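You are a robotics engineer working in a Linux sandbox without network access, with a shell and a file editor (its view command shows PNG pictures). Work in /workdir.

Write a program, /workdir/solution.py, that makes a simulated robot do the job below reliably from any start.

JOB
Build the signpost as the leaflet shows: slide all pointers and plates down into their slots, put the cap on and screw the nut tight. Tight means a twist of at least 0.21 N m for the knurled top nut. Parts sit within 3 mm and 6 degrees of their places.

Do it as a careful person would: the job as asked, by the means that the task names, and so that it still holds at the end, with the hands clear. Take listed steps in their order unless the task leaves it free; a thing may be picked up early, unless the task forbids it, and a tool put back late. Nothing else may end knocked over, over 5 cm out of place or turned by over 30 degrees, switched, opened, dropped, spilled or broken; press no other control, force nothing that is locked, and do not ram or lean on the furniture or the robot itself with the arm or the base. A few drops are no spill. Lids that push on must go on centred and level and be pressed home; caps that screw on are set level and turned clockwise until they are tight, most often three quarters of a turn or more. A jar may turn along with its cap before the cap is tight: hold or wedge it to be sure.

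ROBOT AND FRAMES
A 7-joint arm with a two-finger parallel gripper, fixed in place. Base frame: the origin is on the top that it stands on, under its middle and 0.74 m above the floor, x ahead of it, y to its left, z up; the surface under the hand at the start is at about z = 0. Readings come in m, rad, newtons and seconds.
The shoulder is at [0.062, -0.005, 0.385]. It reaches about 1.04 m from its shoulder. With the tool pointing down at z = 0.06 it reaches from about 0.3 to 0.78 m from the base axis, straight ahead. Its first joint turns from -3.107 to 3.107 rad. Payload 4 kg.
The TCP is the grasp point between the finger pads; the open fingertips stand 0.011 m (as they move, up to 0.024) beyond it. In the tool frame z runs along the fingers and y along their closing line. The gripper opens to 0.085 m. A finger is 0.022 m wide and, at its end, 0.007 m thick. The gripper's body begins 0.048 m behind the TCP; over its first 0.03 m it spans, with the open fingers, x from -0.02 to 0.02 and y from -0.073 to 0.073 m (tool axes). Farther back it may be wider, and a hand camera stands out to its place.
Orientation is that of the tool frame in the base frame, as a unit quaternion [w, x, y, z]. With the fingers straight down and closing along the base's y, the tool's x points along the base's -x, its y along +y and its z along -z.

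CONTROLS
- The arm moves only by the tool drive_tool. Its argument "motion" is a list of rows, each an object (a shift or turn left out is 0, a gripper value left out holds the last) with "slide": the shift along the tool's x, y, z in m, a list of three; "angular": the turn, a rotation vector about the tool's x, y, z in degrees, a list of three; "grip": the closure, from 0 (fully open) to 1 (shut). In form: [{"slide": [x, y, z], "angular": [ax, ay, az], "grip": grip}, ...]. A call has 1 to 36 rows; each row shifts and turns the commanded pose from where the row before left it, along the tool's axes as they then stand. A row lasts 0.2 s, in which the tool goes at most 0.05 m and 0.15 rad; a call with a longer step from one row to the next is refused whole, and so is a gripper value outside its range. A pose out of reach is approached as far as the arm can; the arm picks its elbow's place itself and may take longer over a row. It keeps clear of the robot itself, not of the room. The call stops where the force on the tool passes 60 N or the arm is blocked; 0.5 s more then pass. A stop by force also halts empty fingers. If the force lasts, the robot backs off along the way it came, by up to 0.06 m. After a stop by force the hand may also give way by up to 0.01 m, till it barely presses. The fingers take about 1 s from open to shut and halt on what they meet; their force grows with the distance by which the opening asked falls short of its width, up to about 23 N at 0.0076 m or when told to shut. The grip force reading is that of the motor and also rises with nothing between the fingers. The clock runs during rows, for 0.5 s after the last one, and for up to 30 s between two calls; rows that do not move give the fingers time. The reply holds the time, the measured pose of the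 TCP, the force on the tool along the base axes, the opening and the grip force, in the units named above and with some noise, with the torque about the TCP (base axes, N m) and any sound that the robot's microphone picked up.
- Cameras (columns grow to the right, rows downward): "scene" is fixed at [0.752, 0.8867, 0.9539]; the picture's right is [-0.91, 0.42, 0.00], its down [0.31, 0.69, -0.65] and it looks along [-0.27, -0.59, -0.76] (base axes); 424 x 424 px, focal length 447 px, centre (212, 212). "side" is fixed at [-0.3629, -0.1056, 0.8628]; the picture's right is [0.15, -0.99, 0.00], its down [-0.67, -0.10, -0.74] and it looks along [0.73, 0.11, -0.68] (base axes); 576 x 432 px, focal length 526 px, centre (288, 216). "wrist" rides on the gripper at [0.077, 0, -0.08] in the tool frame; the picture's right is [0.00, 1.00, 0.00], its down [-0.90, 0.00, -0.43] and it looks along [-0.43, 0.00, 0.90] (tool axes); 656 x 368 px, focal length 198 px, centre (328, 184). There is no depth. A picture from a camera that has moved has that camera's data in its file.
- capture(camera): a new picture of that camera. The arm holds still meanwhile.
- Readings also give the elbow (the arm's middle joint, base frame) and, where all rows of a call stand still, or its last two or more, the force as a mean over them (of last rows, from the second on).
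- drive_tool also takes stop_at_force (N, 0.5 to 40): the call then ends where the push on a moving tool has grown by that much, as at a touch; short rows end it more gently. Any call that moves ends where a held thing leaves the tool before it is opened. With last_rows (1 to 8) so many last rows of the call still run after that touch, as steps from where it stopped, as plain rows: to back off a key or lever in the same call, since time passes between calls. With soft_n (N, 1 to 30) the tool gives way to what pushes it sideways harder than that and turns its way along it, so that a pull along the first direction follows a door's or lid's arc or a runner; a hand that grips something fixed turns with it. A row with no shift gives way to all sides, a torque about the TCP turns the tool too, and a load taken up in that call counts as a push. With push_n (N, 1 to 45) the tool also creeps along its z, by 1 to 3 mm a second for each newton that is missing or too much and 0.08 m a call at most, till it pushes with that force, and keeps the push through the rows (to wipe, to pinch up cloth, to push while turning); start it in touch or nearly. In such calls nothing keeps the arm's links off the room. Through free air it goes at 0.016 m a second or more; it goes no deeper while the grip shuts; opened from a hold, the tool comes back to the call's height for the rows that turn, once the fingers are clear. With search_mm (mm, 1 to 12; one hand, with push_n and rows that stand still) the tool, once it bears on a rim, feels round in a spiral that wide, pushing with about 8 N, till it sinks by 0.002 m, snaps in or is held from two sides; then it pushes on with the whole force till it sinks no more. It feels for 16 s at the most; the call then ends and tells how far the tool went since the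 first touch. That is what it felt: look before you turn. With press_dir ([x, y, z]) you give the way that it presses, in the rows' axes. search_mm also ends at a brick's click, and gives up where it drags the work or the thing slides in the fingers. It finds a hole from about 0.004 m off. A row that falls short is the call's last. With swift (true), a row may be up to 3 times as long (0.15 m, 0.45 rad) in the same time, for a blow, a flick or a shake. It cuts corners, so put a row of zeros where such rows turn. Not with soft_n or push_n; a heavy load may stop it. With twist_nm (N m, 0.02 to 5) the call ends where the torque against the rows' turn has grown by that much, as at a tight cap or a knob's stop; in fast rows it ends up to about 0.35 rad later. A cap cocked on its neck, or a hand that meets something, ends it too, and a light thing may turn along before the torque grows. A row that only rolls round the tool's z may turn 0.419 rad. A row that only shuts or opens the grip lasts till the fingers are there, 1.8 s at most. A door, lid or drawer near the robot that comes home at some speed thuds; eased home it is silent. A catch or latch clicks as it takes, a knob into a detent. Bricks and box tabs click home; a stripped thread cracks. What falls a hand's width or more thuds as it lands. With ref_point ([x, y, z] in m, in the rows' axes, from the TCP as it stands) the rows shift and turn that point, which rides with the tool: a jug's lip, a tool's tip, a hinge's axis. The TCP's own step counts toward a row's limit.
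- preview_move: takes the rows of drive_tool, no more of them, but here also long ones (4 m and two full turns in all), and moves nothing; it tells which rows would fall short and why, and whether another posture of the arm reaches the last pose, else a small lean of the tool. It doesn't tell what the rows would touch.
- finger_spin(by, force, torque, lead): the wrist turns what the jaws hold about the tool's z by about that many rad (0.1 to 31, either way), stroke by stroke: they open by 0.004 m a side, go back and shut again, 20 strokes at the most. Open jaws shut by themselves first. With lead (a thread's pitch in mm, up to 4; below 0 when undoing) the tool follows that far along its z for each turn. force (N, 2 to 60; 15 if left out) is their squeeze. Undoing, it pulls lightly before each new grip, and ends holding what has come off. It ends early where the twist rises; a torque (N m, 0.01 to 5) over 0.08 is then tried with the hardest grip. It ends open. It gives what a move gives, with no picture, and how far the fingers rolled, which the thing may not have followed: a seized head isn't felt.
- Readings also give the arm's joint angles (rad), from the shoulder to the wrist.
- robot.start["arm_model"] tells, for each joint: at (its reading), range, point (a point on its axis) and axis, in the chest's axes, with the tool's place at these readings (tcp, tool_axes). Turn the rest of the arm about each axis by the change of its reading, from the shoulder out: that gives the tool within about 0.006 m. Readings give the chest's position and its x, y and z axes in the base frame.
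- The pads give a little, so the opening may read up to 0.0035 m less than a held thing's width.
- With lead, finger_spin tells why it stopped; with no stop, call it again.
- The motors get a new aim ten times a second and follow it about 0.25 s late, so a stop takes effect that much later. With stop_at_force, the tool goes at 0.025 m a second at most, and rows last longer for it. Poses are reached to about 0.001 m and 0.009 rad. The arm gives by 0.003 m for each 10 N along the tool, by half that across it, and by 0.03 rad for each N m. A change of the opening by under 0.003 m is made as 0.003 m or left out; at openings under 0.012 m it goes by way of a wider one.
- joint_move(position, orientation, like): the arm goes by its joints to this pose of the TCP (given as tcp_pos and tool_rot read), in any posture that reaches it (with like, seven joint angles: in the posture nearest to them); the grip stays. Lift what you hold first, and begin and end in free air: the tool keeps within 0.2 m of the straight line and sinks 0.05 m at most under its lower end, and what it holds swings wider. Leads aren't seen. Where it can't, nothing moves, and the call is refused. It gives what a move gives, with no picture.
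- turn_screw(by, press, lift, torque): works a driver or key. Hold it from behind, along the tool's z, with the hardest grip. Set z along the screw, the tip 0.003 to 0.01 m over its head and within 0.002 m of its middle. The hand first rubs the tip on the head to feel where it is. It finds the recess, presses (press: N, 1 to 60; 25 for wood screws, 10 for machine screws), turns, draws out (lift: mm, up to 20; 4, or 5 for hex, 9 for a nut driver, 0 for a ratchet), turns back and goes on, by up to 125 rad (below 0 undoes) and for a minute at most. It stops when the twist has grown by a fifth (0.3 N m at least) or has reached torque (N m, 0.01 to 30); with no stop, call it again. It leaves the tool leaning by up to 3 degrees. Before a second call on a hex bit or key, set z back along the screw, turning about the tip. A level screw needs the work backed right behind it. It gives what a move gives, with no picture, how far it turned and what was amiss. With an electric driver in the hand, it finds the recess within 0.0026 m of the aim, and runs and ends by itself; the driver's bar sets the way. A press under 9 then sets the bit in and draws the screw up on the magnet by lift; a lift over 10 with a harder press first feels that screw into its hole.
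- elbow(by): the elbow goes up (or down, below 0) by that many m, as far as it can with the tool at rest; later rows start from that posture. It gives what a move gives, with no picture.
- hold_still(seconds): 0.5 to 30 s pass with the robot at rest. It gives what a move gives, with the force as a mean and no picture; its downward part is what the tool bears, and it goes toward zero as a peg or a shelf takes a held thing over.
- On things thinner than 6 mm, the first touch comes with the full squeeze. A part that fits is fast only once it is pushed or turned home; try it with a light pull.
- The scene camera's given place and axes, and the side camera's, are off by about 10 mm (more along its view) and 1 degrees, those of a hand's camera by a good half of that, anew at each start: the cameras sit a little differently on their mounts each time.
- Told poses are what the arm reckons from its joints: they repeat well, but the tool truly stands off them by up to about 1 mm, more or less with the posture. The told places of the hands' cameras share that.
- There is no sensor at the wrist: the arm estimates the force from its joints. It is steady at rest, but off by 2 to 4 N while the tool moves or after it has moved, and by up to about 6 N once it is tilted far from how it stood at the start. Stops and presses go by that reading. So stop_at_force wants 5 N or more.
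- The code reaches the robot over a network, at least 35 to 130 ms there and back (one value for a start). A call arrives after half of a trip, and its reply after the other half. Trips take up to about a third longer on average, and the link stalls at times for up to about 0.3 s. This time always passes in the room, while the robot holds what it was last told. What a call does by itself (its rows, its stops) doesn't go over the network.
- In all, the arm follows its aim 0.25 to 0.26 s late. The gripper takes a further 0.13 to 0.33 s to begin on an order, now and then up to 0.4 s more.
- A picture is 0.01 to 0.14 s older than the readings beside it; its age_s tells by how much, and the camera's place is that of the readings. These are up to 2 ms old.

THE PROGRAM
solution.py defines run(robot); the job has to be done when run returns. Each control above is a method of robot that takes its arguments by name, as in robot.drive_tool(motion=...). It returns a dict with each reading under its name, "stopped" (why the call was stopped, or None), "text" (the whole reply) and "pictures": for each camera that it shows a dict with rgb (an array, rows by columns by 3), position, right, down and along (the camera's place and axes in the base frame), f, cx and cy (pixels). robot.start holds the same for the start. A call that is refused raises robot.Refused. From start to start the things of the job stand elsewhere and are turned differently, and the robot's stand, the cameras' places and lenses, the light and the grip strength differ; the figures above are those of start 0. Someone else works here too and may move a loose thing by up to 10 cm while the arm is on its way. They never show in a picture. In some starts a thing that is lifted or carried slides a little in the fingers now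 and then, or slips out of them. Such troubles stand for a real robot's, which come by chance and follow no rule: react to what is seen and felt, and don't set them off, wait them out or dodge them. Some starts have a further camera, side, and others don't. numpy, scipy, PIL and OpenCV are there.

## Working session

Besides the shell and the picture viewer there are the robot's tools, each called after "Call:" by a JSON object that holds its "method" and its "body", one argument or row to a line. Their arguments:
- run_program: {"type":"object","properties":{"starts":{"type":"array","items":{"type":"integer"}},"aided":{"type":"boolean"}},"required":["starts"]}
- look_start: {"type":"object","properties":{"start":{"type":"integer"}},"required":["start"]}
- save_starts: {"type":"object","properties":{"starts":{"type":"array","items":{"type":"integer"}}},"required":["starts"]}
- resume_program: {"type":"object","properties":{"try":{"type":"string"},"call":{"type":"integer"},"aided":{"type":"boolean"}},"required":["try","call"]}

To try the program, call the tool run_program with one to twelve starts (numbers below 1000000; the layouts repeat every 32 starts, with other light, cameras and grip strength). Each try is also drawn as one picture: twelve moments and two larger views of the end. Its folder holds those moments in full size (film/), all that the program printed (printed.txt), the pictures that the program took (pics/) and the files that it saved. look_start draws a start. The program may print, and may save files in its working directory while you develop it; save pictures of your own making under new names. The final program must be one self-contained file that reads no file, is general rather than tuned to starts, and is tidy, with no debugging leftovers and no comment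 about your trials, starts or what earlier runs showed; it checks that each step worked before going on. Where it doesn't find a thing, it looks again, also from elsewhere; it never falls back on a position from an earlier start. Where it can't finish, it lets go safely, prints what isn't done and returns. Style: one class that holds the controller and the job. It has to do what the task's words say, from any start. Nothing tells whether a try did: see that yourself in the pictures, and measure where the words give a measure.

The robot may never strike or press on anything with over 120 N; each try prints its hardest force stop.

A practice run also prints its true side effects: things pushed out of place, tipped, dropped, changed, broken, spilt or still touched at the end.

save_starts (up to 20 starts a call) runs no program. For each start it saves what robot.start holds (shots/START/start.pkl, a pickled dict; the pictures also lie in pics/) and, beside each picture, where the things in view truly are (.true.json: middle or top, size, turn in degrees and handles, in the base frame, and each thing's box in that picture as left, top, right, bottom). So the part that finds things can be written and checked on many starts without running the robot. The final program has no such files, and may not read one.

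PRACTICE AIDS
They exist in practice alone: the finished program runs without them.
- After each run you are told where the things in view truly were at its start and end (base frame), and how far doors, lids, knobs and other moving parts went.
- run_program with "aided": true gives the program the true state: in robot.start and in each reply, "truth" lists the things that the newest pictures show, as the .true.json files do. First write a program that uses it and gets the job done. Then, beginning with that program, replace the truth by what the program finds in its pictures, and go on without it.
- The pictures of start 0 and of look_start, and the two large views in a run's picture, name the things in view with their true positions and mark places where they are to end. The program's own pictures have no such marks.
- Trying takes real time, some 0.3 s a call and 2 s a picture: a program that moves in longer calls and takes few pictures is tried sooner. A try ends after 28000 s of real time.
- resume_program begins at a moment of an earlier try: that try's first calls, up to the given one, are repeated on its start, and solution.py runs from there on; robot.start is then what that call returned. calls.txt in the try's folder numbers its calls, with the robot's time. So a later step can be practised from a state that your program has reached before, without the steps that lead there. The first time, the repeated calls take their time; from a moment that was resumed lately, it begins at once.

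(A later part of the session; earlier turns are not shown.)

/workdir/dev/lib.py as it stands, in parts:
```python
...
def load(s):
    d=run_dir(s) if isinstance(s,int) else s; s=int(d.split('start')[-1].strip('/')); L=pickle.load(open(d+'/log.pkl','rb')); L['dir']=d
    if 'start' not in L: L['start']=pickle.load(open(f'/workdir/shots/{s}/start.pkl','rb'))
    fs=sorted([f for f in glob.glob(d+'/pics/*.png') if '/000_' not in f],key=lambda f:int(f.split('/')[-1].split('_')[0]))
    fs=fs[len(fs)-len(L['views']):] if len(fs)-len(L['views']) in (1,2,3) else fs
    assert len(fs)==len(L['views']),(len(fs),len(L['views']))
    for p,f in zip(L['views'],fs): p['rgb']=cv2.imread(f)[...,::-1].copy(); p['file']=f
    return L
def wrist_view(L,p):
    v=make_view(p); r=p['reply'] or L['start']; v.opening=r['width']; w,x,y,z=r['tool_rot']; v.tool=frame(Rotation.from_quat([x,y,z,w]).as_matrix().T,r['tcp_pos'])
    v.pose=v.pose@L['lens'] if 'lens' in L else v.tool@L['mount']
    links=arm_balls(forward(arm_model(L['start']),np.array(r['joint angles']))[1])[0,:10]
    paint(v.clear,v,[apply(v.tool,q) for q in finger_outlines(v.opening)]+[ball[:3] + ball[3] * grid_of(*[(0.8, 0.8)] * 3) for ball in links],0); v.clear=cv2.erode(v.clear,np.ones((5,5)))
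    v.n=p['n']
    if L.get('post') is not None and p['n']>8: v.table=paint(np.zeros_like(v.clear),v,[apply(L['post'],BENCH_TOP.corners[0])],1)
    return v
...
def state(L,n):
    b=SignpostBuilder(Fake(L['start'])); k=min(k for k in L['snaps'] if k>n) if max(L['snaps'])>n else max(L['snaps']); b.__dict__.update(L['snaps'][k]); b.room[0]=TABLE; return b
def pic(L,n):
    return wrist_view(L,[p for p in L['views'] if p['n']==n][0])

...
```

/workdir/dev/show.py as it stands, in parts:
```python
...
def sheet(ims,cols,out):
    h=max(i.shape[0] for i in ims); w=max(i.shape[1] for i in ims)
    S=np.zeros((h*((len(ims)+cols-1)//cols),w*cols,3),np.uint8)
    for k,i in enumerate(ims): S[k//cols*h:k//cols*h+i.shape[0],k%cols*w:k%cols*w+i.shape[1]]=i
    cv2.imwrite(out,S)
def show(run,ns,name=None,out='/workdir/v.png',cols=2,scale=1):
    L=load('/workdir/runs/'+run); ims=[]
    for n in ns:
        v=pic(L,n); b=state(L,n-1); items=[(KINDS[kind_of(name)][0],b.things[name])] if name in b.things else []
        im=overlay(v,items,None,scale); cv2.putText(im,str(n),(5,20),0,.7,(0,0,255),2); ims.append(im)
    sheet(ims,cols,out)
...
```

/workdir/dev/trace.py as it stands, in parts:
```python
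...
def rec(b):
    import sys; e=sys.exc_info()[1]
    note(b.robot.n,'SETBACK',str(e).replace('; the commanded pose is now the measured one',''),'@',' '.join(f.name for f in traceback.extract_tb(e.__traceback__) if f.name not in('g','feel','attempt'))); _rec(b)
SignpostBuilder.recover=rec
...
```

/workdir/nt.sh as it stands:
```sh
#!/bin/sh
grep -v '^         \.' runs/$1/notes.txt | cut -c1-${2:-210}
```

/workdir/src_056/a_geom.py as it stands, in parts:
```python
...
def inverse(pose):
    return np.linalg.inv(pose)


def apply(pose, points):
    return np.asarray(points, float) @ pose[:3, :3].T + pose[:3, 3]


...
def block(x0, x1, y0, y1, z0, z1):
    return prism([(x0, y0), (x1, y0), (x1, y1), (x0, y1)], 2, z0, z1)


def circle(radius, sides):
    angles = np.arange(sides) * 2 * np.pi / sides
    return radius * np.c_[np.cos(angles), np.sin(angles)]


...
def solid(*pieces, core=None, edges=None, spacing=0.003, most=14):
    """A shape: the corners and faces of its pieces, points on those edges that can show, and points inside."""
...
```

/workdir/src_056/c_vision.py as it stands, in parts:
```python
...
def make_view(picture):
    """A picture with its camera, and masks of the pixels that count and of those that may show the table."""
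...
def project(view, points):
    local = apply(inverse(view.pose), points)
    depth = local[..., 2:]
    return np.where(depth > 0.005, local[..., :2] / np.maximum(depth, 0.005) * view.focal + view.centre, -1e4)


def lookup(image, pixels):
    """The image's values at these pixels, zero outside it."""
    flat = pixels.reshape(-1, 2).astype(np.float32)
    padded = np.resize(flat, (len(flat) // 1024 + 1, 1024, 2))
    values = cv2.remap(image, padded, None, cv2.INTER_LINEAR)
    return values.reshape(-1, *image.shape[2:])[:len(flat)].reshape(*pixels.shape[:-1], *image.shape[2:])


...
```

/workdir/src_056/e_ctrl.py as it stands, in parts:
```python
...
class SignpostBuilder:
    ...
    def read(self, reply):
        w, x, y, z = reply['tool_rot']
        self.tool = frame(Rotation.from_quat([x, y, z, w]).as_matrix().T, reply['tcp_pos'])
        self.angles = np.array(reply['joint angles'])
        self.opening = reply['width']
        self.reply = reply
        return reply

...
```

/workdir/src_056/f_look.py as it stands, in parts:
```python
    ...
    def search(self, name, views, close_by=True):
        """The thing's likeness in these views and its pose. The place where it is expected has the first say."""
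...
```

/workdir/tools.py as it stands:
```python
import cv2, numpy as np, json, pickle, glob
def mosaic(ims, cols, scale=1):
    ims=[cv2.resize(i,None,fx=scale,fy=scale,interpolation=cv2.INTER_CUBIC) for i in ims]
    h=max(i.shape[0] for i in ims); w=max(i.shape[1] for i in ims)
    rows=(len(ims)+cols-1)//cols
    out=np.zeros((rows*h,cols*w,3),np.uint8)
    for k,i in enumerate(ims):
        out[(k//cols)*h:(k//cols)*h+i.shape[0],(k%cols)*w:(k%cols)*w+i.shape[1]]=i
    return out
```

```bash
cd /workdir && for s in 127 128 147; do echo "=== $s"; ./nt.sh 056_start$s 190 | sed 's/; the commanded pose is now the measured one//' | awk '/height post cap/{f=1} f' | head -48; done
```

```text
=== 127
[1106|1573] 597 height post cap 0.0 d[ 0 -1  0] yaw0 tilt0/0
[1119|1588] 603 locate knurled top nut d[ 0  0 -1] yaw0 tilt0/0 0.77 
[1136|1601] 610  picked (x0 z28 l0*) last [0.82, 1, 0.71]
[1145|1615] call 612 joint_move STOPPED the held thing left the tool
[1145|1615] 612 SETBACK the arm stopped: the held thing left the tool @ build fetch park go_to_best travel swing
[1163|1635] 619 locate knurled top nut d[ 0 -1 -2] yaw0 tilt180/180 0.92 
[1201|1691] 625 DRAGGED knurled top nut [0.698 0.418 0.024]
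[1201|1691] 625 SETBACK no hold on the knurled top nut was in reach @ build fetch pick
[1234|1737] 632 locate knurled top nut d[ 0  1 -1] yaw0 tilt180/180 0.83 
[1237|1741] 633   explored 3
[1262|1758] call 642 drive_tool STOPPED stopped in row 5: the held thing left the tool
[1262|1758] 642 SETBACK the arm stopped: stopped in row 5: the held thing left the tool @ build fetch pick move
[1317|1834] 650 locate knurled top nut d[1 0 0] yaw0 tilt180/180 0.72 
[1317|1868] 650 SETBACK no hold on the knurled top nut was in reach @ build fetch pick
[1393|1958] 660 locate knurled top nut d[ 0  0 -1] yaw0 tilt180/180 0.74 
[1393|1988] 660 SETBACK no hold on the knurled top nut was in reach @ build fetch pick
[1463|2073] 669 locate knurled top nut d[0 0 0] yaw-0 tilt180/180 0.78 
[1463|2112] 669 SETBACK no hold on the knurled top nut was in reach @ build fetch pick
[1534|2198] 676 locate knurled top nut d[ 0  0 -1] yaw0 tilt180/180 0.78 
[1534|2231] 676 SETBACK no hold on the knurled top nut was in reach @ build fetch pick
[1608|2319] 685 locate knurled top nut d[ 0  0 -1] yaw0 tilt180/180 0.79 
[1654|2375] 692 DRAGGED knurled top nut [0.676 0.375 0.025]
[1654|2375] 692 SETBACK no hold on the knurled top nut was in reach @ build fetch pick
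[1707|2450] 702 locate knurled top nut d[ 1  0 -2] yaw-0 tilt180/180 0.74 
[1707|2487] 702 SETBACK no hold on the knurled top nut was in reach @ build fetch pick
[1778|2569] 709 locate knurled top nut d[ 1  0 -1] yaw-0 tilt180/180 0.75 
[1778|2603] 709 SETBACK no hold on the knurled top nut was in reach @ build fetch pick
[1852|2691] 718 locate knurled top nut d[0 0 0] yaw-0 tilt180/180 0.88 
[1852|2726] 718 SETBACK no hold on the knurled top nut was in reach @ build fetch pick
[1936|2820] 728 locate knurled top nut d[ 1 -1 -1] yaw0 tilt180/180 0.9 
[1936|2856] 728 SETBACK no hold on the knurled top nut was in reach @ build fetch pick
[2004|2933] 735 locate knurled top nut d[0 0 1] yaw-0 tilt180/180 0.93 
[2004|2969] 735 SETBACK no hold on the knurled top nut was in reach @ build fetch pick
[2075|3047] 743 locate knurled top nut d[ 1  0 -1] yaw0 tilt180/180 0.94 
[2075|3079] 743 SETBACK no hold on the knurled top nut was in reach @ build fetch pick
[2142|3158] 750 locate knurled top nut d[ 1  0 -1] yaw-0 tilt180/180 0.89 
[2142|3193] 750 SETBACK no hold on the knurled top nut was in reach @ build fetch pick
[2216|3275] 759 locate knurled top nut d[0 0 0] yaw0 tilt180/180 0.76 
[2216|3312] 759 SETBACK no hold on the knurled top nut was in reach @ build fetch pick
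[2288|3393] 767 locate knurled top nut d[ 1  0 -2] yaw-0 tilt180/180 0.78 
[2288|3426] 767 SETBACK no hold on the knurled top nut was in reach @ build fetch pick
[2355|3504] 774 locate knurled top nut d[ 1  0 -1] yaw0 tilt180/180 0.7 
[2355|3538] 774 SETBACK no hold on the knurled top nut was in reach @ build fetch pick
[2428|3625] 782 locate knurled top nut d[0 0 1] yaw0 tilt180/180 0.93 
[2428|3664] 782 SETBACK no hold on the knurled top nut was in reach @ build fetch pick
[2498|3756] 789 locate knurled top nut d[ 1  0 -1] yaw0 tilt180/180 0.86 
[2498|3797] 789 SETBACK no hold on the knurled top nut was in reach @ build fetch pick
[2530|3827] end 9
=== 128
[ 813|1252] 459 height post cap -1 d[-1  0  0] yaw0 tilt0/0
[ 828|1267] 465 locate knurled top nut d[-1  0  0] yaw-0 tilt0/0 0.83 
[ 845|1283] 474  picked (x0 z26 l-0) last [0.78, 1, 0.74]
[ 851|1291] call 476 joint_move STOPPED the held thing left the tool
[ 851|1291] 476 SETBACK the arm stopped: the held thing left the tool @ build fit_in over_seat go_to_best travel swing
[ 911|1385] 494 survey | knurl 0.62 d[-8  0  1] yaw0 tilt90/0
[ 927|1398] 500 locate knurled top nut d[ 1 -1  0] yaw0 tilt0/0 0.8 
[ 927|1407] 500 SETBACK no hold on the knurled top nut was in reach @ build fetch pick
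[ 954|1438] 505 locate knurled top nut d[ 1 -1  0] yaw-0 tilt0/0 0.7 
[ 954|1447] 505 SETBACK no hold on the knurled top nut was in reach @ build fetch pick
[ 981|1478] 511 locate knurled top nut d[ 1 -2  0] yaw0 tilt0/0 0.73 
[ 981|1488] 511 SETBACK no hold on the knurled top nut was in reach @ build fetch pick
[1009|1521] 516 locate knurled top nut d[ 0 -1 -1] yaw-0 tilt0/0 0.7 
[1009|1532] 516 SETBACK no hold on the knurled top nut was in reach @ build fetch pick
[1043|1571] 523 locate knurled top nut d[ 0 -1  0] yaw-0 tilt0/0 0.75 
[1043|1581] 523 SETBACK no hold on the knurled top nut was in reach @ build fetch pick
[1070|1611] 529 locate knurled top nut d[ 1 -1  1] yaw0 tilt0/0 0.74 
[1070|1620] 529 SETBACK no hold on the knurled top nut was in reach @ build fetch pick
[1100|1653] 535 locate knurled top nut d[ 1 -5  0] yaw-0 tilt0/0 0.67 
[1100|1664] 535 SETBACK no hold on the knurled top nut was in reach @ build fetch pick
[1133|1699] 541 locate knurled top nut d[ 1 -2  0] yaw0 tilt0/0 0.74 
[1133|1710] 541 SETBACK no hold on the knurled top nut was in reach @ build fetch pick
[1157|1737] 546 locate knurled top nut d[0 0 0] yaw-0 tilt0/0 0.72 
[1157|1747] 546 SETBACK no hold on the knurled top nut was in reach @ build fetch pick
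[1182|1777] 551 locate knurled top nut d[ 1 -2  0] yaw-0 tilt0/0 0.78 
[1182|1787] 551 SETBACK no hold on the knurled top nut was in reach @ build fetch pick
[1206|1815] 556 locate knurled top nut d[ 1 -2 -1] yaw-0 tilt0/0 0.81 
[1206|1825] 556 SETBACK no hold on the knurled top nut was in reach @ build fetch pick
[1235|1861] 561 locate knurled top nut d[ 0 -1 -1] yaw-0 tilt0/0 0.72 
[1235|1873] 561 SETBACK no hold on the knurled top nut was in reach @ build fetch pick
[1261|1906] 566 locate knurled top nut d[ 1 -3  0] yaw-0 tilt0/0 0.77 
[1261|1914] 566 SETBACK no hold on the knurled top nut was in reach @ build fetch pick
[1288|1947] 571 locate knurled top nut d[ 0 -4  1] yaw-0 tilt0/0 0.7 
[1288|1957] 571 SETBACK no hold on the knurled top nut was in reach @ build fetch pick
[1318|1994] 576 locate knurled top nut d[ 0 -2  0] yaw-0 tilt0/0 0.69 
[1318|2004] 576 SETBACK no hold on the knurled top nut was in reach @ build fetch pick
[1356|2049] 582 locate knurled top nut d[ 0 -1  0] yaw0 tilt0/0 0.7 
[1356|2058] 582 SETBACK no hold on the knurled top nut was in reach @ build fetch pick
[1393|2102] 588 locate knurled top nut d[ 0 -1  1] yaw-0 tilt0/0 0.67 
[1393|2115] 588 SETBACK no hold on the knurled top nut was in reach @ build fetch pick
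[1419|2147] 593 locate knurled top nut d[-1 -1  2] yaw0 tilt90/0 0.73 
[1419|2152] 593 SETBACK no hold on the knurled top nut was in reach @ build fetch pick
[1438|2175] 598 locate knurled top nut d[0 0 1] yaw-0 tilt0/0 0.72 
[1438|2185] 598 SETBACK no hold on the knurled top nut was in reach @ build fetch pick
[1450|2196] end 9
=== 147
[ 957|1476] 516 height post cap 0.0 d[-1 -1  0] yaw0 tilt0/0
[ 968|1488] 521 locate knurled top nut d[-1 -2  0] yaw-0 tilt0/0 0.84 
[ 983|1502] 528  picked (x0 z26 l-0) last [0.77, 1, 0.76]
[ 985|1505] call 529 joint_move STOPPED the held thing left the tool
[ 985|1505] 529 SETBACK the arm stopped: the held thing left the tool @ build fit_in over_seat go_to_best travel swing
[1009|1535] 540 locate knurled top nut d[-1 -2 -1] yaw-0 tilt180/180 0.97 
[1022|1548] 547  picked (x0 z-6 l0*) last [0.86, 1, 0.82]
[1022|1554] 547   explored 3
[1034|1569] call 550 joint_move STOPPED the held thing left the tool
[1034|1569] 550 SETBACK the arm stopped: the held thing left the tool @ build fetch park go_to_best travel swing
[1091|1653] 569 survey | knurl 0.00 None
[1104|1669] 579 survey | knurl 0.10 d[541 249   1] yaw-0 tilt0/79
[1104|1669] 579 SETBACK no clear way for the arm @ build fetch locate look_closely look_at go_to_free go_to_best
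[1107|1690] 580 SETBACK no clear way for the arm @ build fetch locate look_closely look_at go_to_free go_to_best
[1124|1718] 581 SETBACK no clear way for the arm @ build fetch locate look_closely look_at go_to_free go_to_best
[1141|1747] 582 SETBACK no clear way for the arm @ build fetch locate look_closely look_at go_to_free go_to_best
[1158|1775] 583 SETBACK no clear way for the arm @ build fetch locate look_closely look_at go_to_free go_to_best
[1175|1805] 584 SETBACK no clear way for the arm @ build fetch locate look_closely look_at go_to_free go_to_best
[1192|1832] 585 SETBACK no clear way for the arm @ build fetch locate look_closely look_at go_to_free go_to_best
[1209|1863] 586 SETBACK no clear way for the arm @ build fetch locate look_closely look_at go_to_free go_to_best
[1226|1897] 587 SETBACK no clear way for the arm @ build fetch locate look_closely look_at go_to_free go_to_best
[1243|1927] 588 SETBACK no clear way for the arm @ build fetch locate look_closely look_at go_to_free go_to_best
[1258|1955] 589 SETBACK no clear way for the arm @ build fetch locate look_closely look_at go_to_free go_to_best
[1273|1983] 590 SETBACK no clear way for the arm @ build fetch locate look_closely look_at go_to_free go_to_best
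[1289|2014] 591 SETBACK no clear way for the arm @ build fetch locate look_closely look_at go_to_free go_to_best
[1305|2045] 592 SETBACK no clear way for the arm @ build fetch locate look_closely look_at go_to_free go_to_best
[1320|2074] 593 SETBACK no clear way for the arm @ build fetch locate look_closely look_at go_to_free go_to_best
[1336|2104] 594 SETBACK no clear way for the arm @ build fetch locate look_closely look_at go_to_free go_to_best
[1352|2135] 595 SETBACK no clear way for the arm @ build fetch locate look_closely look_at go_to_free go_to_best
[1367|2162] 596 SETBACK no clear way for the arm @ build fetch locate look_closely look_at go_to_free go_to_best
[1383|2177] end 9
```

```bash
cd /workdir && cat > tmp/drops.py <<'EOF'
import glob,re,collections,sys
picks=collections.Counter(); drops=collections.Counter(); rows=[]
for d in sorted(glob.glob('runs/0[2-9]*_start*')):
    try: T=open(d+'/notes.txt').read().split('\n')
    except: continue
    name=None; hold=None; n=0; out=[]
    for l in T:
        m=re.match(r'\[ *(\d+)\|.*?\] (\d+) locate ([a-z ]+?) (d\[|\[|\{)',l)
        if m: name=m.group(3)
        m=re.match(r'\[ *(\d+)\|.*?\] (\d+)  picked (\(.*?\))',l)
        if m and name: hold=m.group(3); t0=int(m.group(1)); picks[name.split()[-1]]+=1; n+=1
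        if 'SETBACK' in l and ('left the tool' in l or 'not in the hand' in l) and name:
            t=int(re.match(r'\[ *(\d+)',l).group(1)); drops[name.split()[-1]]+=1
            out.append('%s#%d%s+%ds:%s'%(name[:5],n,hold,t-t0 if hold else -1,l.split()[-1]))
    if out and n>8: print(d[5:],n,*out)
print(picks,drops)
EOF
python tmp/drops.py | cut -c1-260
```

```text
023_start12 13 knurl#12(x-2 z27 l-15)+57s:check_grip
023_start19 17 green#3(x-3 z19 l-60* edge)+12s:swing brown#7(x2 z0 l0* T)+4s:swing brown#7(x2 z0 l0* T)+39s:check_grip brown#8(x2 z0 l0* T)+9s:swing red p#11(x90 z19 l20)+4s:swing yello#14(x42 z19 l-0)+65s:move
023_start20 10 red p#3(x42 z19 l10)+73s:move red p#4(x2 z0 l-0* T)+4s:swing red p#4(x2 z0 l-0* T)+48s:move pink #8(x42 z19 l10)+2s:swing
023_start5 14 blue #5(x42 z19 l-0)+73s:move knurl#13(x0 z26 l-0)+4s:swing
026_start2 17 house#3(x-18 z0 l-50*)+4s:swing knurl#9(x0 z26 l-0)+117s:move knurl#17(x0 z26 l0)+2s:swing
029_start14 17 knurl#16(x0 z26 l-0)+2s:swing
029_start16 16 red p#4(x42 z25 l-0)+73s:move
029_start18 25 red p#3(x42 z19 l-0)+2s:swing red p#4(x2 z0 l0* T)+12s:move blue #7(x42 z19 l-0)+14s:move blue #8(x2 z0 l0* T)+5s:swing blue #9(x2 z0 l0* T)+4s:swing blue #10(x2 z0 l0* T)+13s:swing blue #11(x95 z0 l-0* edge)+5s:swing blue #11(x95 z0 l-0* edge)+
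029_start19 16 blue #9(x42 z19 l-0)+54s:move
029_start20 19 pink #6(x42 z19 l10)+2s:swing yello#10(x75 z0 l30* edge)+5s:swing knurl#16(x0 z26 l-0)+3s:swing knurl#17(x0 z-6 l0*)+14s:swing
029_start25 14 blue #5(x42 z19 l-0)+64s:move knurl#12(x0 z25 l-0)+69s:move
029_start6 21 green#1(x42 z19 l-0)+7s:swing green#1(x42 z19 l-0)+56s:move red p#9(x160 z19 l30*)+6s:swing
030_start40 16 red p#0None+-1s:move red p#1(x95 z0 l15* edge)+5s:swing brown#4(x42 z19 l-0)+3s:swing post #15(x0 z25 l-0)+2s:swing post #16(x-2 z27 l-15)+3s:swing
030_start49 23 green#2(x42 z19 l-0)+5s:swing green#5(x42 z19 l-0)+5s:swing post #9(x0 z25 l-0)+10s:move blue #14(x2 z0 l0* T)+3s:swing blue #15(x2 z0 l0* T)+4s:swing
030_start55 14 knurl#12(x-0 z27 l-0)+52s:move knurl#13(x0 z26 l-0)+99s:move
030_start59 13 post #1(x32 z19 l-10)+55s:check_grip
033_start41 16 pink #4(x42 z19 l10)+96s:move blue #7(x95 z0 l-0* edge)+6s:swing blue #8(x95 z0 l15* edge)+6s:swing
033_start44 19 red p#5(x42 z19 l10)+3s:swing yello#12(x42 z25 l10)+3s:swing
033_start45 12 post #10(x15 z26 l10)+50s:move
033_start67 18 brown#4(x175 z0 l-0* edge)+20s:move brown#5(x95 z0 l-0* edge)+7s:swing
033_start88 16 knurl#3(x-0 z28 l-0*)+14s:move
033_start94 13 brown#2(x32 z25 l10)+2s:swing pink #5(x42 z19 l-0)+2s:swing pink #6(x42 z19 l-0)+1s:swing
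052_start111 17 brown#4(x42 z19 l-0)+2s:swing
052_start112 17 red p#7(x55 z0 l15* edge)+12s:swing
052_start115 19 brown#5(x2 z0 l0* T)+3s:swing brown#6(x2 z0 l0* T)+18s:check_grip yello#15(x95 z0 l-0* edge)+7s:swing yello#16(x135 z0 l-0* edge)+4s:swing
056_start127 13 knurl#7(x32 z25 l10)+68s:move knurl#13(x0 z28 l0*)+9s:swing knurl#13(x0 z28 l0*)+126s:move
056_start128 12 blue #6(x32 z19 l10)+68s:check_grip knurl#12(x0 z26 l-0)+6s:swing
056_start143 13 yello#8(x42 z19 l-10)+2s:swing
056_start147 15 knurl#14(x0 z26 l-0)+2s:swing knurl#15(x0 z-6 l0*)+12s:swing
Counter({'pointer': 647, 'plate': 161, 'nut': 121, 'cap': 88}) Counter({'pointer': 58, 'nut': 17, 'cap': 5, 'plate': 2})
```

```bash
cd /workdir && export OMP_NUM_THREADS=1 OPENBLAS_NUM_THREADS=1 && cat > tmp/drops2.py <<'EOF'
exec(open('dev/lib.py').read()); import re
for d in sorted(glob.glob('runs/0[2-9]*_start*')):
    try: T=open(d+'/notes.txt').read().split('\n'); L=pickle.load(open(d+'/log.pkl','rb'))
    except: continue
    if 'snaps' not in L: continue
    for l in T:
        m=re.match(r'\[ *(\d+)\|.*?\] (\d+) SETBACK',l)
        if m and ('left the tool' in l):
            n=int(m.group(2)); S=L['snaps']; ks=sorted(S)
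            a=S[max(k for k in ks if k<=n)]; b=S[min([k for k in ks if k>n] or [ks[-1]])]
            name=a.get('held')
            if not name: continue
            end=None
            for p in L['views']:
                if p['n']>n:
                    t=[t for t in p['truth'] or [] if t['name']==name]
                    if t and p['n']>n+3: end=t[0]; break
            if end is None: continue
            P=b['tool']; loc=apply(inverse(L['post']),end['centre']) if L['post'] is not None else 0
            print(name.split()[-1][:3],d[5:],n,l.split()[-1],'from z %.2f to z %.2f moved %.2f'%(a['tool'][2,3],P[2,3],np.linalg.norm(P[:3,3]-a['tool'][:3,3])),'| ended %.2f away'%np.linalg.norm(P[:2,3]-end['centre'][:2]),'tilt',end['tilt'],'postframe',loc.round(2))
EOF
python tmp/drops2.py | sort | cut -c1-200
```

```text
Traceback (most recent call last):
  File "/workdir/tmp/drops2.py", line 19, in <module>
    P=b['tool']; loc=apply(inverse(L['post']),end['centre']) if L['post'] is not None else 0
      ~^^^^^^^^
KeyError: 'tool'
```

View /workdir/runs/056_start147/film.png

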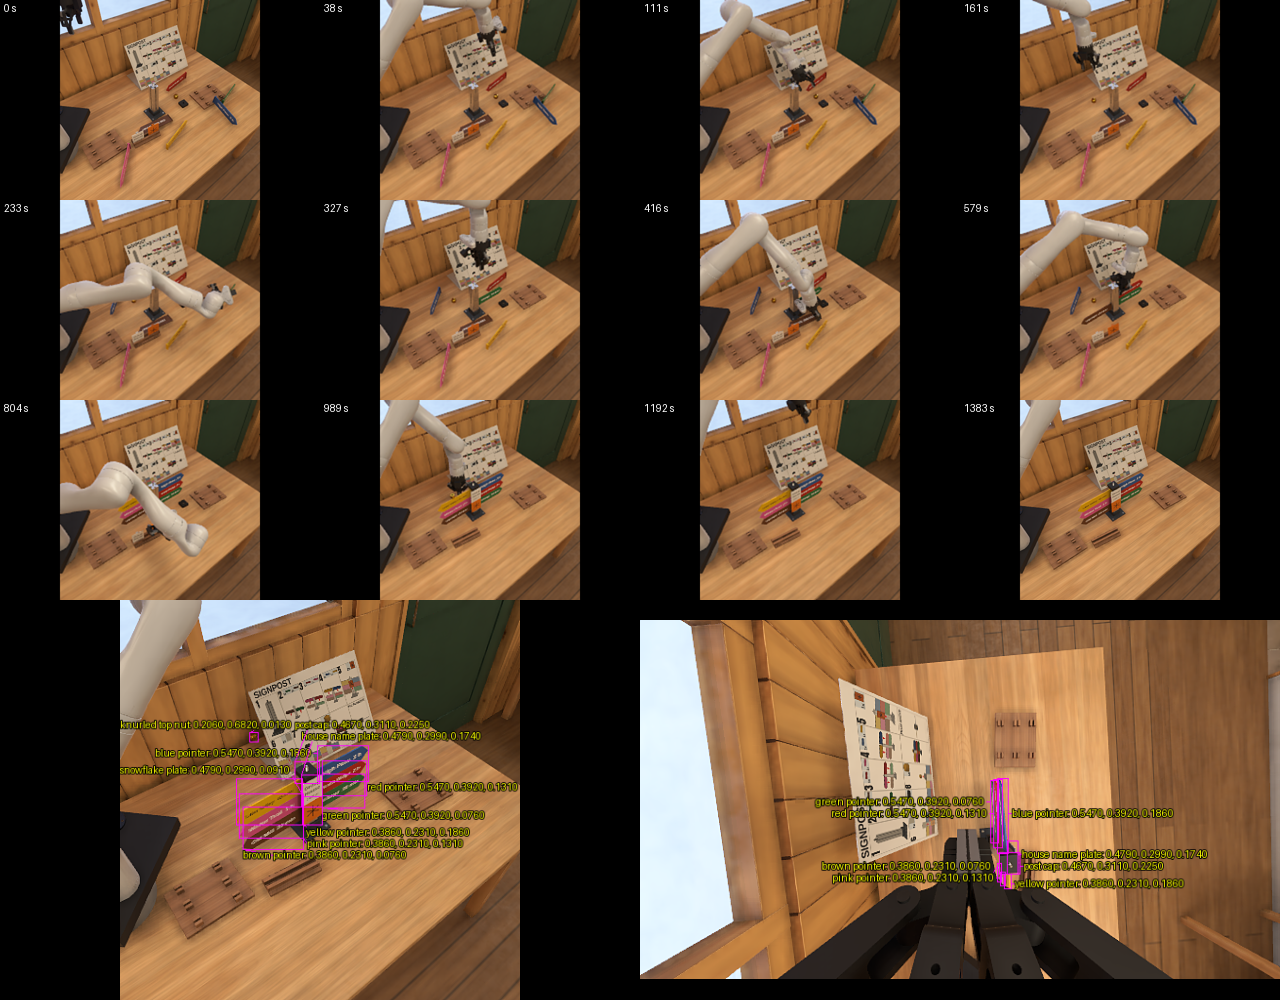

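```bash
cd /workdir && export OMP_NUM_THREADS=1 OPENBLAS_NUM_THREADS=1 && sed -i "s/if not name: continue/if not name or 'tool' not in a: continue/" tmp/drops2.py && python tmp/drops2.py | sort | cut -c1-200; ls runs/056_start147/film runs/056_start128/film
```

```text
cap 030_start40 558 swing from z 0.07 to z 0.07 moved 0.08 | ended 0.03 away tilt 0 postframe [ 0.05 -0.15  0.01]
cap 030_start40 572 swing from z 0.07 to z 0.17 moved 0.10 | ended 0.08 away tilt 37 postframe [-0.04 -0.16  0.02]
cap 030_start49 279 move from z 0.07 to z 0.08 moved 0.04 | ended 0.02 away tilt 0 postframe [-0.02 -0.24  0.01]
cap 033_start45 421 move from z 0.03 to z 0.07 moved 0.04 | ended 0.00 away tilt 0 postframe [ 0.2  -0.12  0.01]
nut 023_start5 532 swing from z 0.25 to z 0.31 moved 0.08 | ended 0.17 away tilt 0 postframe [ 0.22 -0.11  0.01]
nut 026_start2 446 move from z 0.03 to z 0.06 moved 0.03 | ended 0.03 away tilt 180 postframe [ 0.04 -0.13  0.01]
nut 029_start14 607 swing from z 0.07 to z 0.10 moved 0.06 | ended 0.04 away tilt 0 postframe [0.06 0.13 0.01]
nut 029_start20 559 swing from z 0.07 to z 0.21 moved 0.14 | ended 0.05 away tilt 180 postframe [-0.07  0.07  0.01]
nut 029_start20 584 swing from z 0.13 to z 0.08 moved 0.05 | ended 0.02 away tilt 90 postframe [-0.46  0.25  0.02]
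nut 029_start25 531 move from z 0.03 to z 0.07 moved 0.04 | ended 0.01 away tilt 0 postframe [-0.08 -0.05  0.01]
nut 030_start55 495 move from z 0.03 to z 0.06 moved 0.04 | ended 0.00 away tilt 0 postframe [ 0.2  -0.2   0.01]
nut 030_start55 584 move from z 0.03 to z 0.07 moved 0.05 | ended 0.01 away tilt 0 postframe [ 0.11 -0.21  0.01]
nut 033_start88 157 move from z 0.09 to z 0.07 moved 0.04 | ended 0.03 away tilt 0 postframe [-0.25 -0.27  0.01]
nut 056_start127 373 move from z 0.03 to z 0.07 moved 0.04 | ended 0.01 away tilt 0 postframe [0.39 0.11 0.01]
nut 056_start127 612 swing from z 0.27 to z 0.28 moved 0.07 | ended 0.03 away tilt 180 postframe [0.21 0.04 0.01]
nut 056_start127 642 move from z 0.03 to z 0.07 moved 0.04 | ended 0.01 away tilt 180 postframe [0.23 0.02 0.01]
nut 056_start128 476 swing from z 0.19 to z 0.35 moved 0.33 | ended 0.40 away tilt 0 postframe [-0.    0.43  0.01]
nut 056_start147 529 swing from z 0.07 to z 0.12 moved 0.07 | ended 0.06 away tilt 180 postframe [-0.04  0.18  0.01]
nut 056_start147 550 swing from z 0.20 to z 0.36 moved 0.19 | ended 0.41 away tilt 79 postframe [0.08 0.45 0.01]
pla 026_start2 177 swing from z 0.07 to z 0.08 moved 0.03 | ended 0.01 away tilt 90 postframe [-0.46 -0.3   0.01]
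poi 023_start19 106 swing from z 0.22 to z 0.09 moved 0.35 | ended 0.09 away tilt 90 postframe [-0.18  0.22  0.  ]
poi 023_start19 215 swing from z 0.08 to z 0.10 moved 0.04 | ended 0.07 away tilt 86 postframe [-0.06 -0.07  0.01]
poi 023_start19 250 swing from z 0.08 to z 0.14 moved 0.06 | ended 0.09 away tilt 85 postframe [-0.05 -0.07  0.01]
poi 023_start19 358 swing from z 0.09 to z 0.09 moved 0.05 | ended 0.01 away tilt 0 postframe [0.23 0.09 0.03]
poi 023_start19 480 move from z 0.05 to z 0.09 moved 0.05 | ended 0.06 away tilt 0 postframe [ 0.01 -0.21  0.03]
poi 023_start20 148 move from z 0.06 to z 0.10 moved 0.04 | ended 0.02 away tilt 72 postframe [ 0.35 -0.11  0.02]
poi 023_start20 163 swing from z 0.10 to z 0.16 moved 0.07 | ended 0.11 away tilt 82 postframe [ 0.26 -0.12  0.01]
poi 023_start20 180 move from z 0.03 to z 0.05 moved 0.02 | ended 0.01 away tilt 81 postframe [ 0.27 -0.12  0.01]
poi 023_start20 305 swing from z 0.09 to z 0.15 moved 0.06 | ended 0.06 away tilt 0 postframe [-0.17 -0.21  0.03]
poi 023_start5 237 move from z 0.03 to z 0.06 moved 0.03 | ended 0.02 away tilt 99 postframe [0.37 0.09 0.02]
poi 029_start16 192 move from z 0.02 to z 0.07 moved 0.05 | ended 0.07 away tilt 90 postframe [ 0.51 -0.19  0.  ]
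poi 029_start18 126 swing from z 0.09 to z 0.22 moved 0.19 | ended 0.10 away tilt 86 postframe [ 0.31 -0.09  0.01]
poi 029_start18 146 move from z 0.07 to z 0.09 moved 0.04 | ended 0.09 away tilt 0 postframe [ 0.22 -0.28  0.03]
poi 029_start18 281 move from z 0.31 to z 0.31 moved 0.01 | ended 0.05 away tilt 90 postframe [0.07 0.06 0.01]
poi 029_start18 301 swing from z 0.08 to z 0.20 moved 0.12 | ended 0.08 away tilt 89 postframe [0.07 0.07 0.01]
poi 029_start18 319 swing from z 0.08 to z 0.28 moved 0.20 | ended 0.08 away tilt 97 postframe [0.04 0.06 0.01]
poi 029_start18 337 swing from z 0.25 to z 0.19 moved 0.12 | ended 0.17 away tilt 90 postframe [0.07 0.12 0.  ]
poi 029_start18 356 swing from z 0.07 to z 0.18 moved 0.11 | ended 0.04 away tilt 90 postframe [0.02 0.08 0.01]
poi 029_start18 372 move from z 0.02 to z 0.06 moved 0.04 | ended 0.02 away tilt 90 postframe [0.02 0.08 0.01]
poi 029_start18 440 swing from z 0.50 to z 0.50 moved 0.17 | ended 0.10 away tilt 90 postframe [0.09 0.25 0.  ]
poi 029_start19 421 move from z 0.05 to z 0.09 moved 0.05 | ended 0.06 away tilt 0 postframe [ 0.   -0.3   0.03]
poi 029_start20 221 swing from z 0.09 to z 0.15 moved 0.06 | ended 0.06 away tilt 90 postframe [-0.18 -0.24  0.  ]
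poi 029_start20 350 swing from z 0.08 to z 0.18 moved 0.11 | ended 0.02 away tilt 97 postframe [-0.39 -0.02  0.01]
poi 029_start25 247 move from z 0.06 to z 0.10 moved 0.04 | ended 0.05 away tilt 0 postframe [ 0.4  -0.05  0.04]
poi 029_start6 319 swing from z 0.21 to z 0.24 moved 0.25 | ended 0.10 away tilt 0 postframe [-0.36  0.32  0.03]
poi 029_start6 57 swing from z 0.26 to z 0.37 moved 0.12 | ended 0.11 away tilt 91 postframe [ 0.16 -0.02  0.02]
poi 029_start6 77 move from z 0.03 to z 0.06 moved 0.02 | ended 0.01 away tilt 91 postframe [ 0.16 -0.02  0.02]
poi 030_start40 146 swing from z 0.23 to z 0.27 moved 0.08 | ended 0.10 away tilt 90 postframe [-0.2  -0.02  0.  ]
poi 030_start40 44 move from z 0.05 to z 0.10 moved 0.05 | ended 0.04 away tilt 93 postframe [0.1  0.07 0.01]
poi 030_start40 60 swing from z 0.07 to z 0.13 moved 0.06 | ended 0.01 away tilt 90 postframe [0.09 0.08 0.  ]
poi 030_start49 148 swing from z 0.09 to z 0.27 moved 0.19 | ended 0.07 away tilt 90 postframe [ 0.15 -0.07  0.  ]
poi 030_start49 554 swing from z 0.10 to z 0.16 moved 0.16 | ended 0.10 away tilt 90 postframe [ 0.34 -0.03  0.01]
poi 030_start49 578 swing from z 0.08 to z 0.18 moved 0.16 | ended 0.09 away tilt 79 postframe [ 0.24 -0.13  0.01]
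poi 030_start49 78 swing from z 0.39 to z 0.36 moved 0.04 | ended 0.07 away tilt 97 postframe [0.07 0.04 0.01]
poi 033_start41 221 move from z 0.05 to z 0.09 moved 0.05 | ended 0.07 away tilt 0 postframe [-0.22  0.18  0.03]
poi 033_start41 312 swing from z 0.07 to z 0.08 moved 0.03 | ended 0.03 away tilt 90 postframe [-0.12  0.23  0.  ]
poi 033_start41 326 swing from z 0.07 to z 0.16 moved 0.10 | ended 0.01 away tilt 90 postframe [-0.12  0.22  0.  ]
poi 033_start44 180 swing from z 0.09 to z 0.14 moved 0.07 | ended 0.08 away tilt 87 postframe [-0.1  -0.25  0.01]
poi 033_start44 449 swing from z 0.11 to z 0.17 moved 0.14 | ended 0.07 away tilt 90 postframe [-0.26 -0.14  0.  ]
poi 033_start67 199 move from z 0.24 to z 0.22 moved 0.04 | ended 0.11 away tilt 90 postframe [-0.41  0.28  0.  ]
poi 033_start67 229 swing from z 0.07 to z 0.13 moved 0.17 | ended 0.06 away tilt 86 postframe [-0.53  0.12  0.01]
poi 033_start94 100 swing from z 0.11 to z 0.17 moved 0.06 | ended 0.08 away tilt 0 postframe [-0.4  -0.03  0.04]
poi 033_start94 202 swing from z 0.09 to z 0.15 moved 0.06 | ended 0.06 away tilt 0 postframe [ 0.05 -0.13  0.03]
poi 033_start94 215 swing from z 0.09 to z 0.11 moved 0.02 | ended 0.06 away tilt 0 postframe [ 0.05 -0.12  0.03]
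poi 052_start111 158 swing from z 0.09 to z 0.15 moved 0.06 | ended 0.06 away tilt 90 postframe [0.13 0.24 0.  ]
poi 052_start112 293 swing from z 0.21 to z 0.32 moved 0.14 | ended 0.17 away tilt 90 postframe [ 0.6  -0.42  0.  ]
poi 052_start115 178 swing from z 0.08 to z 0.18 moved 0.10 | ended 0.08 away tilt 81 postframe [-0.04 -0.08  0.01]
poi 052_start115 783 swing from z 0.13 to z 0.09 moved 0.15 | ended 0.05 away tilt 90 postframe [-0.27 -0.18  0.01]
poi 052_start115 873 swing from z 0.07 to z 0.07 moved 0.00 | ended 0.03 away tilt 90 postframe [-0.28 -0.18  0.01]
poi 052_start119 112 swing from z 0.24 to z 0.30 moved 0.22 | ended 0.12 away tilt 90 postframe [0.13 0.09 0.  ]
poi 052_start119 97 swing from z 0.09 to z 0.16 moved 0.10 | ended 0.04 away tilt 0 postframe [ 0.3  -0.28  0.03]
poi 054_start119 166 move from z 0.02 to z 0.06 moved 0.03 | ended 0.07 away tilt 90 postframe [0.26 0.08 0.  ]
poi 056_start143 325 swing from z 0.09 to z 0.18 moved 0.21 | ended 0.03 away tilt 43 postframe [-0.27 -0.15  0.02]
runs/056_start128/film:
00_0s.png
01_40s.png
02_105s.png
03_156s.png
04_232s.png
05_329s.png
06_467s.png
07_650s.png
08_895s.png
09_1065s.png
10_1260s.png
11_1450s.png

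runs/056_start147/film:
00_0s.png
01_38s.png
02_111s.png
03_161s.png
04_233s.png
05_327s.png
06_416s.png
07_579s.png
08_804s.png
09_989s.png
10_1192s.png
11_1383s.png
```

```bash
cd /workdir && export OMP_NUM_THREADS=1 OPENBLAS_NUM_THREADS=1 && sed -n 470,480p runs/056_start128/calls.txt | cut -c1-220; cat > tmp/speed.py <<'EOF'
exec(open('dev/lib.py').read()); import re
rows=[]
for d in ('runs/056_start128','runs/056_start129'):
    L=pickle.load(open(d+'/log.pkl','rb')); S=L['snaps']
    C=[l.split() for l in open(d+'/calls.txt')]
    print(C[5][:6])
    C={int(c[0].strip(':.')):c for c in C if c and c[0].strip(':.').isdigit()}
    for n in sorted(S):
        nxt=min([k for k in S if k>n] or [0])
        if n in C and n-1 in C and 'joint_move' in ' '.join(C[n]) and 'joint_move' in ' '.join(C[n-1]) and nxt and 'angles' in S[n]:
            t=lambda c:float(re.search(r'([\d.]+) ?s',' '.join(c[1:])).group(1))
            rows.append((np.abs(S[nxt]['angles']-S[n]['angles']).max(),np.linalg.norm(S[nxt]['tool'][:3,3]-S[n]['tool'][:3,3]),t(C[n])-t(C[n-1])))
for r in sorted(rows)[::4]: print(np.round(r,2))
EOF
python tmp/speed.py
```

```text
470 837.4 s capture
471 838.6 s drive_tool
472 841.2 s drive_tool
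473 842.7 s drive_tool
474 845.1 s drive_tool
475 848.4 s joint_move
476 850.9 s joint_move
477 852.8 s drive_tool
478 886.6 s joint_move
479 888.5 s joint_move
480 888.6 s capture
['6', '17.1', 's', 'joint_move']
['6', '14.9', 's', 'capture']
[0.09 0.06 1.1 ]
[0.11 0.06 1.3 ]
[0.11 0.06 1.1 ]
[0.12 0.06 1.1 ]
[0.13 0.06 1.1 ]
[0.16 0.06 1.2 ]
[0.17 0.06 1.3 ]
[0.18 0.06 1.4 ]
[0.19 0.06 1.4 ]
[0.22 0.12 1.5 ]
[0.26 0.11 1.5 ]
[0.33 0.12 1.8 ]
[0.44 0.37 2.  ]
[0.48 0.32 2.2 ]
[0.51 0.06 2.1 ]
[0.53 0.31 2.4 ]
[0.55 0.2  2.5 ]
[0.57 0.2  2.4 ]
[0.62 0.33 2.5 ]
[0.63 0.34 2.9 ]
[0.66 0.07 2.7 ]
[0.7  0.07 2.8 ]
[0.72 0.17 2.9 ]
[0.76 0.33 3.  ]
[0.78 0.3  3.1 ]
[0.81 0.1  3.2 ]
[0.84 0.07 2.9 ]
[0.88 0.28 3.  ]
[1.04 0.17 3.9 ]
[1.16 0.06 4.2 ]
[1.25 0.14 4.4 ]
[1.34 0.06 4.6 ]
[1.46 0.21 5.  ]
[1.87 0.15 6.2 ]
```

```bash
cd /workdir && export OMP_NUM_THREADS=1 OPENBLAS_NUM_THREADS=1 && cat dev/show.py; cat > tmp/a.py <<'EOF'
exec(open('dev/show.py').read())
L=load('runs/056_start128'); ims=[]
WALL=solid(block(-650,650,460,461,0,300)); 
ns=[p['n'] for p in L['views'] if 478<p['n']<512]; print(ns)
for n in (ns[0],ns[1],ns[4],ns[5],ns[6],ns[7]):
    b=state(L,n); v=pic(L,n)
    im=np.clip(v.rgb[...,::-1],0,255).astype(np.uint8)
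    for y,z,c in ((.44,0,(0,255,0)),(.46,0,(255,0,0))):
        px=project(v,apply(b.post,[(x,y,z) for x in np.arange(-.65,.66,.03)]))
        for p in px: cv2.circle(im,(int(p[0]),int(p[1])),1,c,-1)
    ims.append(im)
sheet(ims,2,'v.png')
EOF
python tmp/a.py
```

```text
exec(open('/workdir/dev/lib.py').read())
def sheet(ims,cols,out):
    h=max(i.shape[0] for i in ims); w=max(i.shape[1] for i in ims)
    S=np.zeros((h*((len(ims)+cols-1)//cols),w*cols,3),np.uint8)
    for k,i in enumerate(ims): S[k//cols*h:k//cols*h+i.shape[0],k%cols*w:k%cols*w+i.shape[1]]=i
    cv2.imwrite(out,S)
def show(run,ns,name=None,out='/workdir/v.png',cols=2,scale=1):
    L=load('/workdir/runs/'+run); ims=[]
    for n in ns:
        v=pic(L,n); b=state(L,n-1); items=[(KINDS[kind_of(name)][0],b.things[name])] if name in b.things else []
        im=overlay(v,items,None,scale); cv2.putText(im,str(n),(5,20),0,.7,(0,0,255),2); ims.append(im)
    sheet(ims,cols,out)
def caps(run,a,b):
    L=pickle.load(open('/workdir/runs/'+run+'/log.pkl','rb')); return [p['n'] for p in L['views'] if a<=p['n']<=b]
def crops(L,ns,name,half=70,scale=2,shade_of=None,fitted=True):
    ims=[]
    for n in ns:
        p=[p for p in L['views'] if p['n']==n][0]; b=state(L,n); L['mount']=b.mount; v=wrist_view(L,p)
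        t=[t for t in p['truth'] or [] if t['name']==name]
        if not t: continue
        c=project(v,np.array(t[0]['centre'])).astype(int); c=np.clip(c,half,[656-half,368-half]); bx=(c[0]-half,c[1]-half,c[0]+half,c[1]+half)
        im=overlay(v,[(KINDS[kind_of(name)][0],b.things[name])] if fitted and name in b.things else [],bx,scale); cv2.putText(im,str(n),(5,20),0,.6,(0,0,255),2); ims.append(im)
        if shade_of:
            m=shade(v,shade_of)[bx[1]:bx[3],bx[0]:bx[2]]; ims.append(cv2.cvtColor(cv2.resize((m*255).clip(0,255).astype(np.uint8),None,fx=scale,fy=scale),cv2.COLOR_GRAY2BGR))
            print(n,np.median(tints(v)[c[1]-6:c[1]+6,c[0]-12:c[0]+12].reshape(-1,3),0).round(2))
    return ims
[480, 484, 487, 489, 492, 494, 498, 500, 503, 505, 508, 511]
```

View /workdir/v.png

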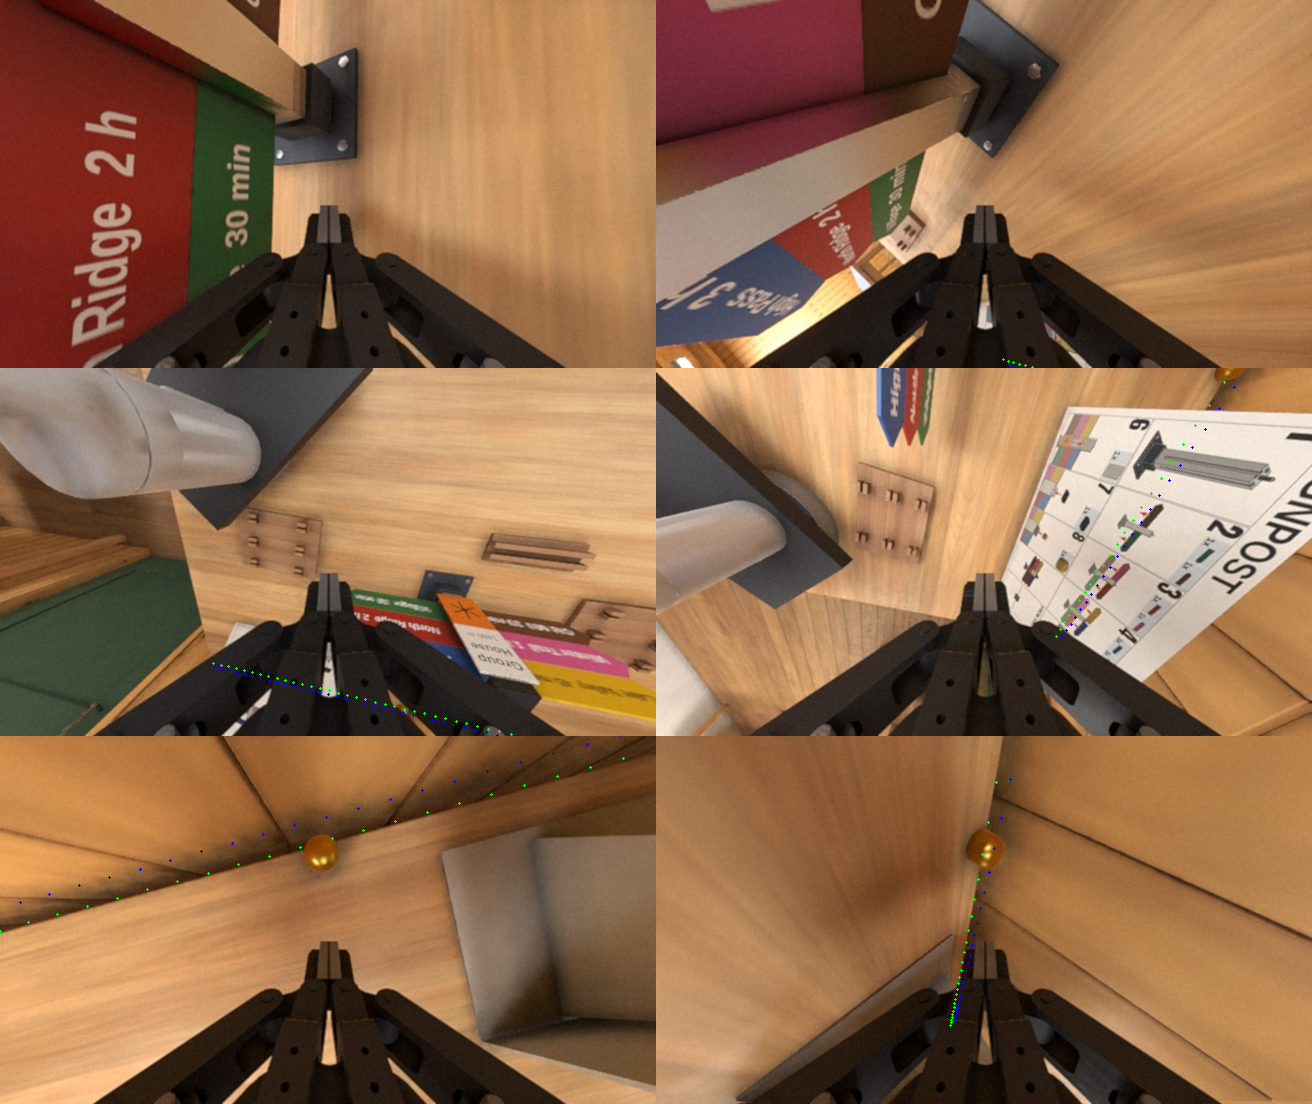

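```bash
cd /workdir && export OMP_NUM_THREADS=1 OPENBLAS_NUM_THREADS=1 && cat > tmp/a.py <<'EOF'
exec(open('dev/show.py').read())
L=load('runs/056_start128'); ims=[]
ns=[p['n'] for p in L['views'] if 497<p['n']<540]; vs=[pic(L,n) for n in ns]; post=L['post']
x,z=np.meshgrid(np.arange(-.2,.1,.001),np.arange(.2,.02,-.001))
def rect(v,w):
    px=project(v,apply(post,np.dstack([x,np.full(x.shape,w),z]))); g=np.log(lookup(v.rgb,px)[...,1]+10); m=lookup(v.clear,px)>.99
    g=g-cv2.GaussianBlur(g,(0,0),6); m=cv2.erode(m.astype(np.uint8),np.ones((21,21)))
    return g*m,m
for w in np.arange(.44,.50,.004):
    R=[rect(v,w) for v in vs]; s=sum(r[0] for r in R); c=sum(r[1].astype(float) for r in R)
    print(round(w,3),round(float(((s**2-sum(r[0]**2 for r in R))).sum()/np.maximum((c*(c-1)).sum(),1)*1e3),3))
EOF
python tmp/a.py
```

```text
0.44 0.326
0.444 0.316
0.448 0.431
0.452 0.745
0.456 1.751
0.46 3.72
0.464 1.86
0.468 0.831
0.472 0.424
0.476 0.299
0.48 0.286
0.484 0.278
0.488 0.28
0.492 0.275
0.496 0.243
```

```bash
cd /workdir && export OMP_NUM_THREADS=1 OPENBLAS_NUM_THREADS=1 && cat > tmp/a.py <<'EOF'
exec(open('dev/show.py').read())
ims=[]
x,z=np.meshgrid(np.arange(-.9,.9,.003),np.arange(.7,-.02,-.003))
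for s in (123,124,125,126,127,128,129,130,131,143,147,151):
    L=load('runs/056_start%d'%s); post=L['post']; best=np.zeros((*x.shape,3)); q=np.zeros(x.shape)
    P=apply(post,np.dstack([x,np.full(x.shape,.46),z]))
    for p in L['views'][:24]:
        v=make_view(p) if p['cam']!='wrist' else wrist_view(L,p)
        px=project(v,P); d=P-v.pose[:3,3]; r=np.linalg.norm(d,axis=2); w=(lookup(v.clear,px)>.99)*np.abs(d@post[:3,1])/r**2*v.focal*(1+3*(p['cam']!='wrist'))
        k=w>q; best[k]=lookup(v.rgb,px)[k]; q=np.maximum(q,w)
    im=best[...,::-1].clip(0,255).astype(np.uint8).copy()
    for h in (.1,.2,.3): cv2.line(im,(0,int((.7-h)/.003)),(20,int((.7-h)/.003)),(0,0,255),1)
    cv2.putText(im,str(s),(25,20),0,.6,(0,0,255),2); ims.append(im)
sheet(ims,2,'v.png')
EOF
python tmp/a.py
```

```text
(no output)
```

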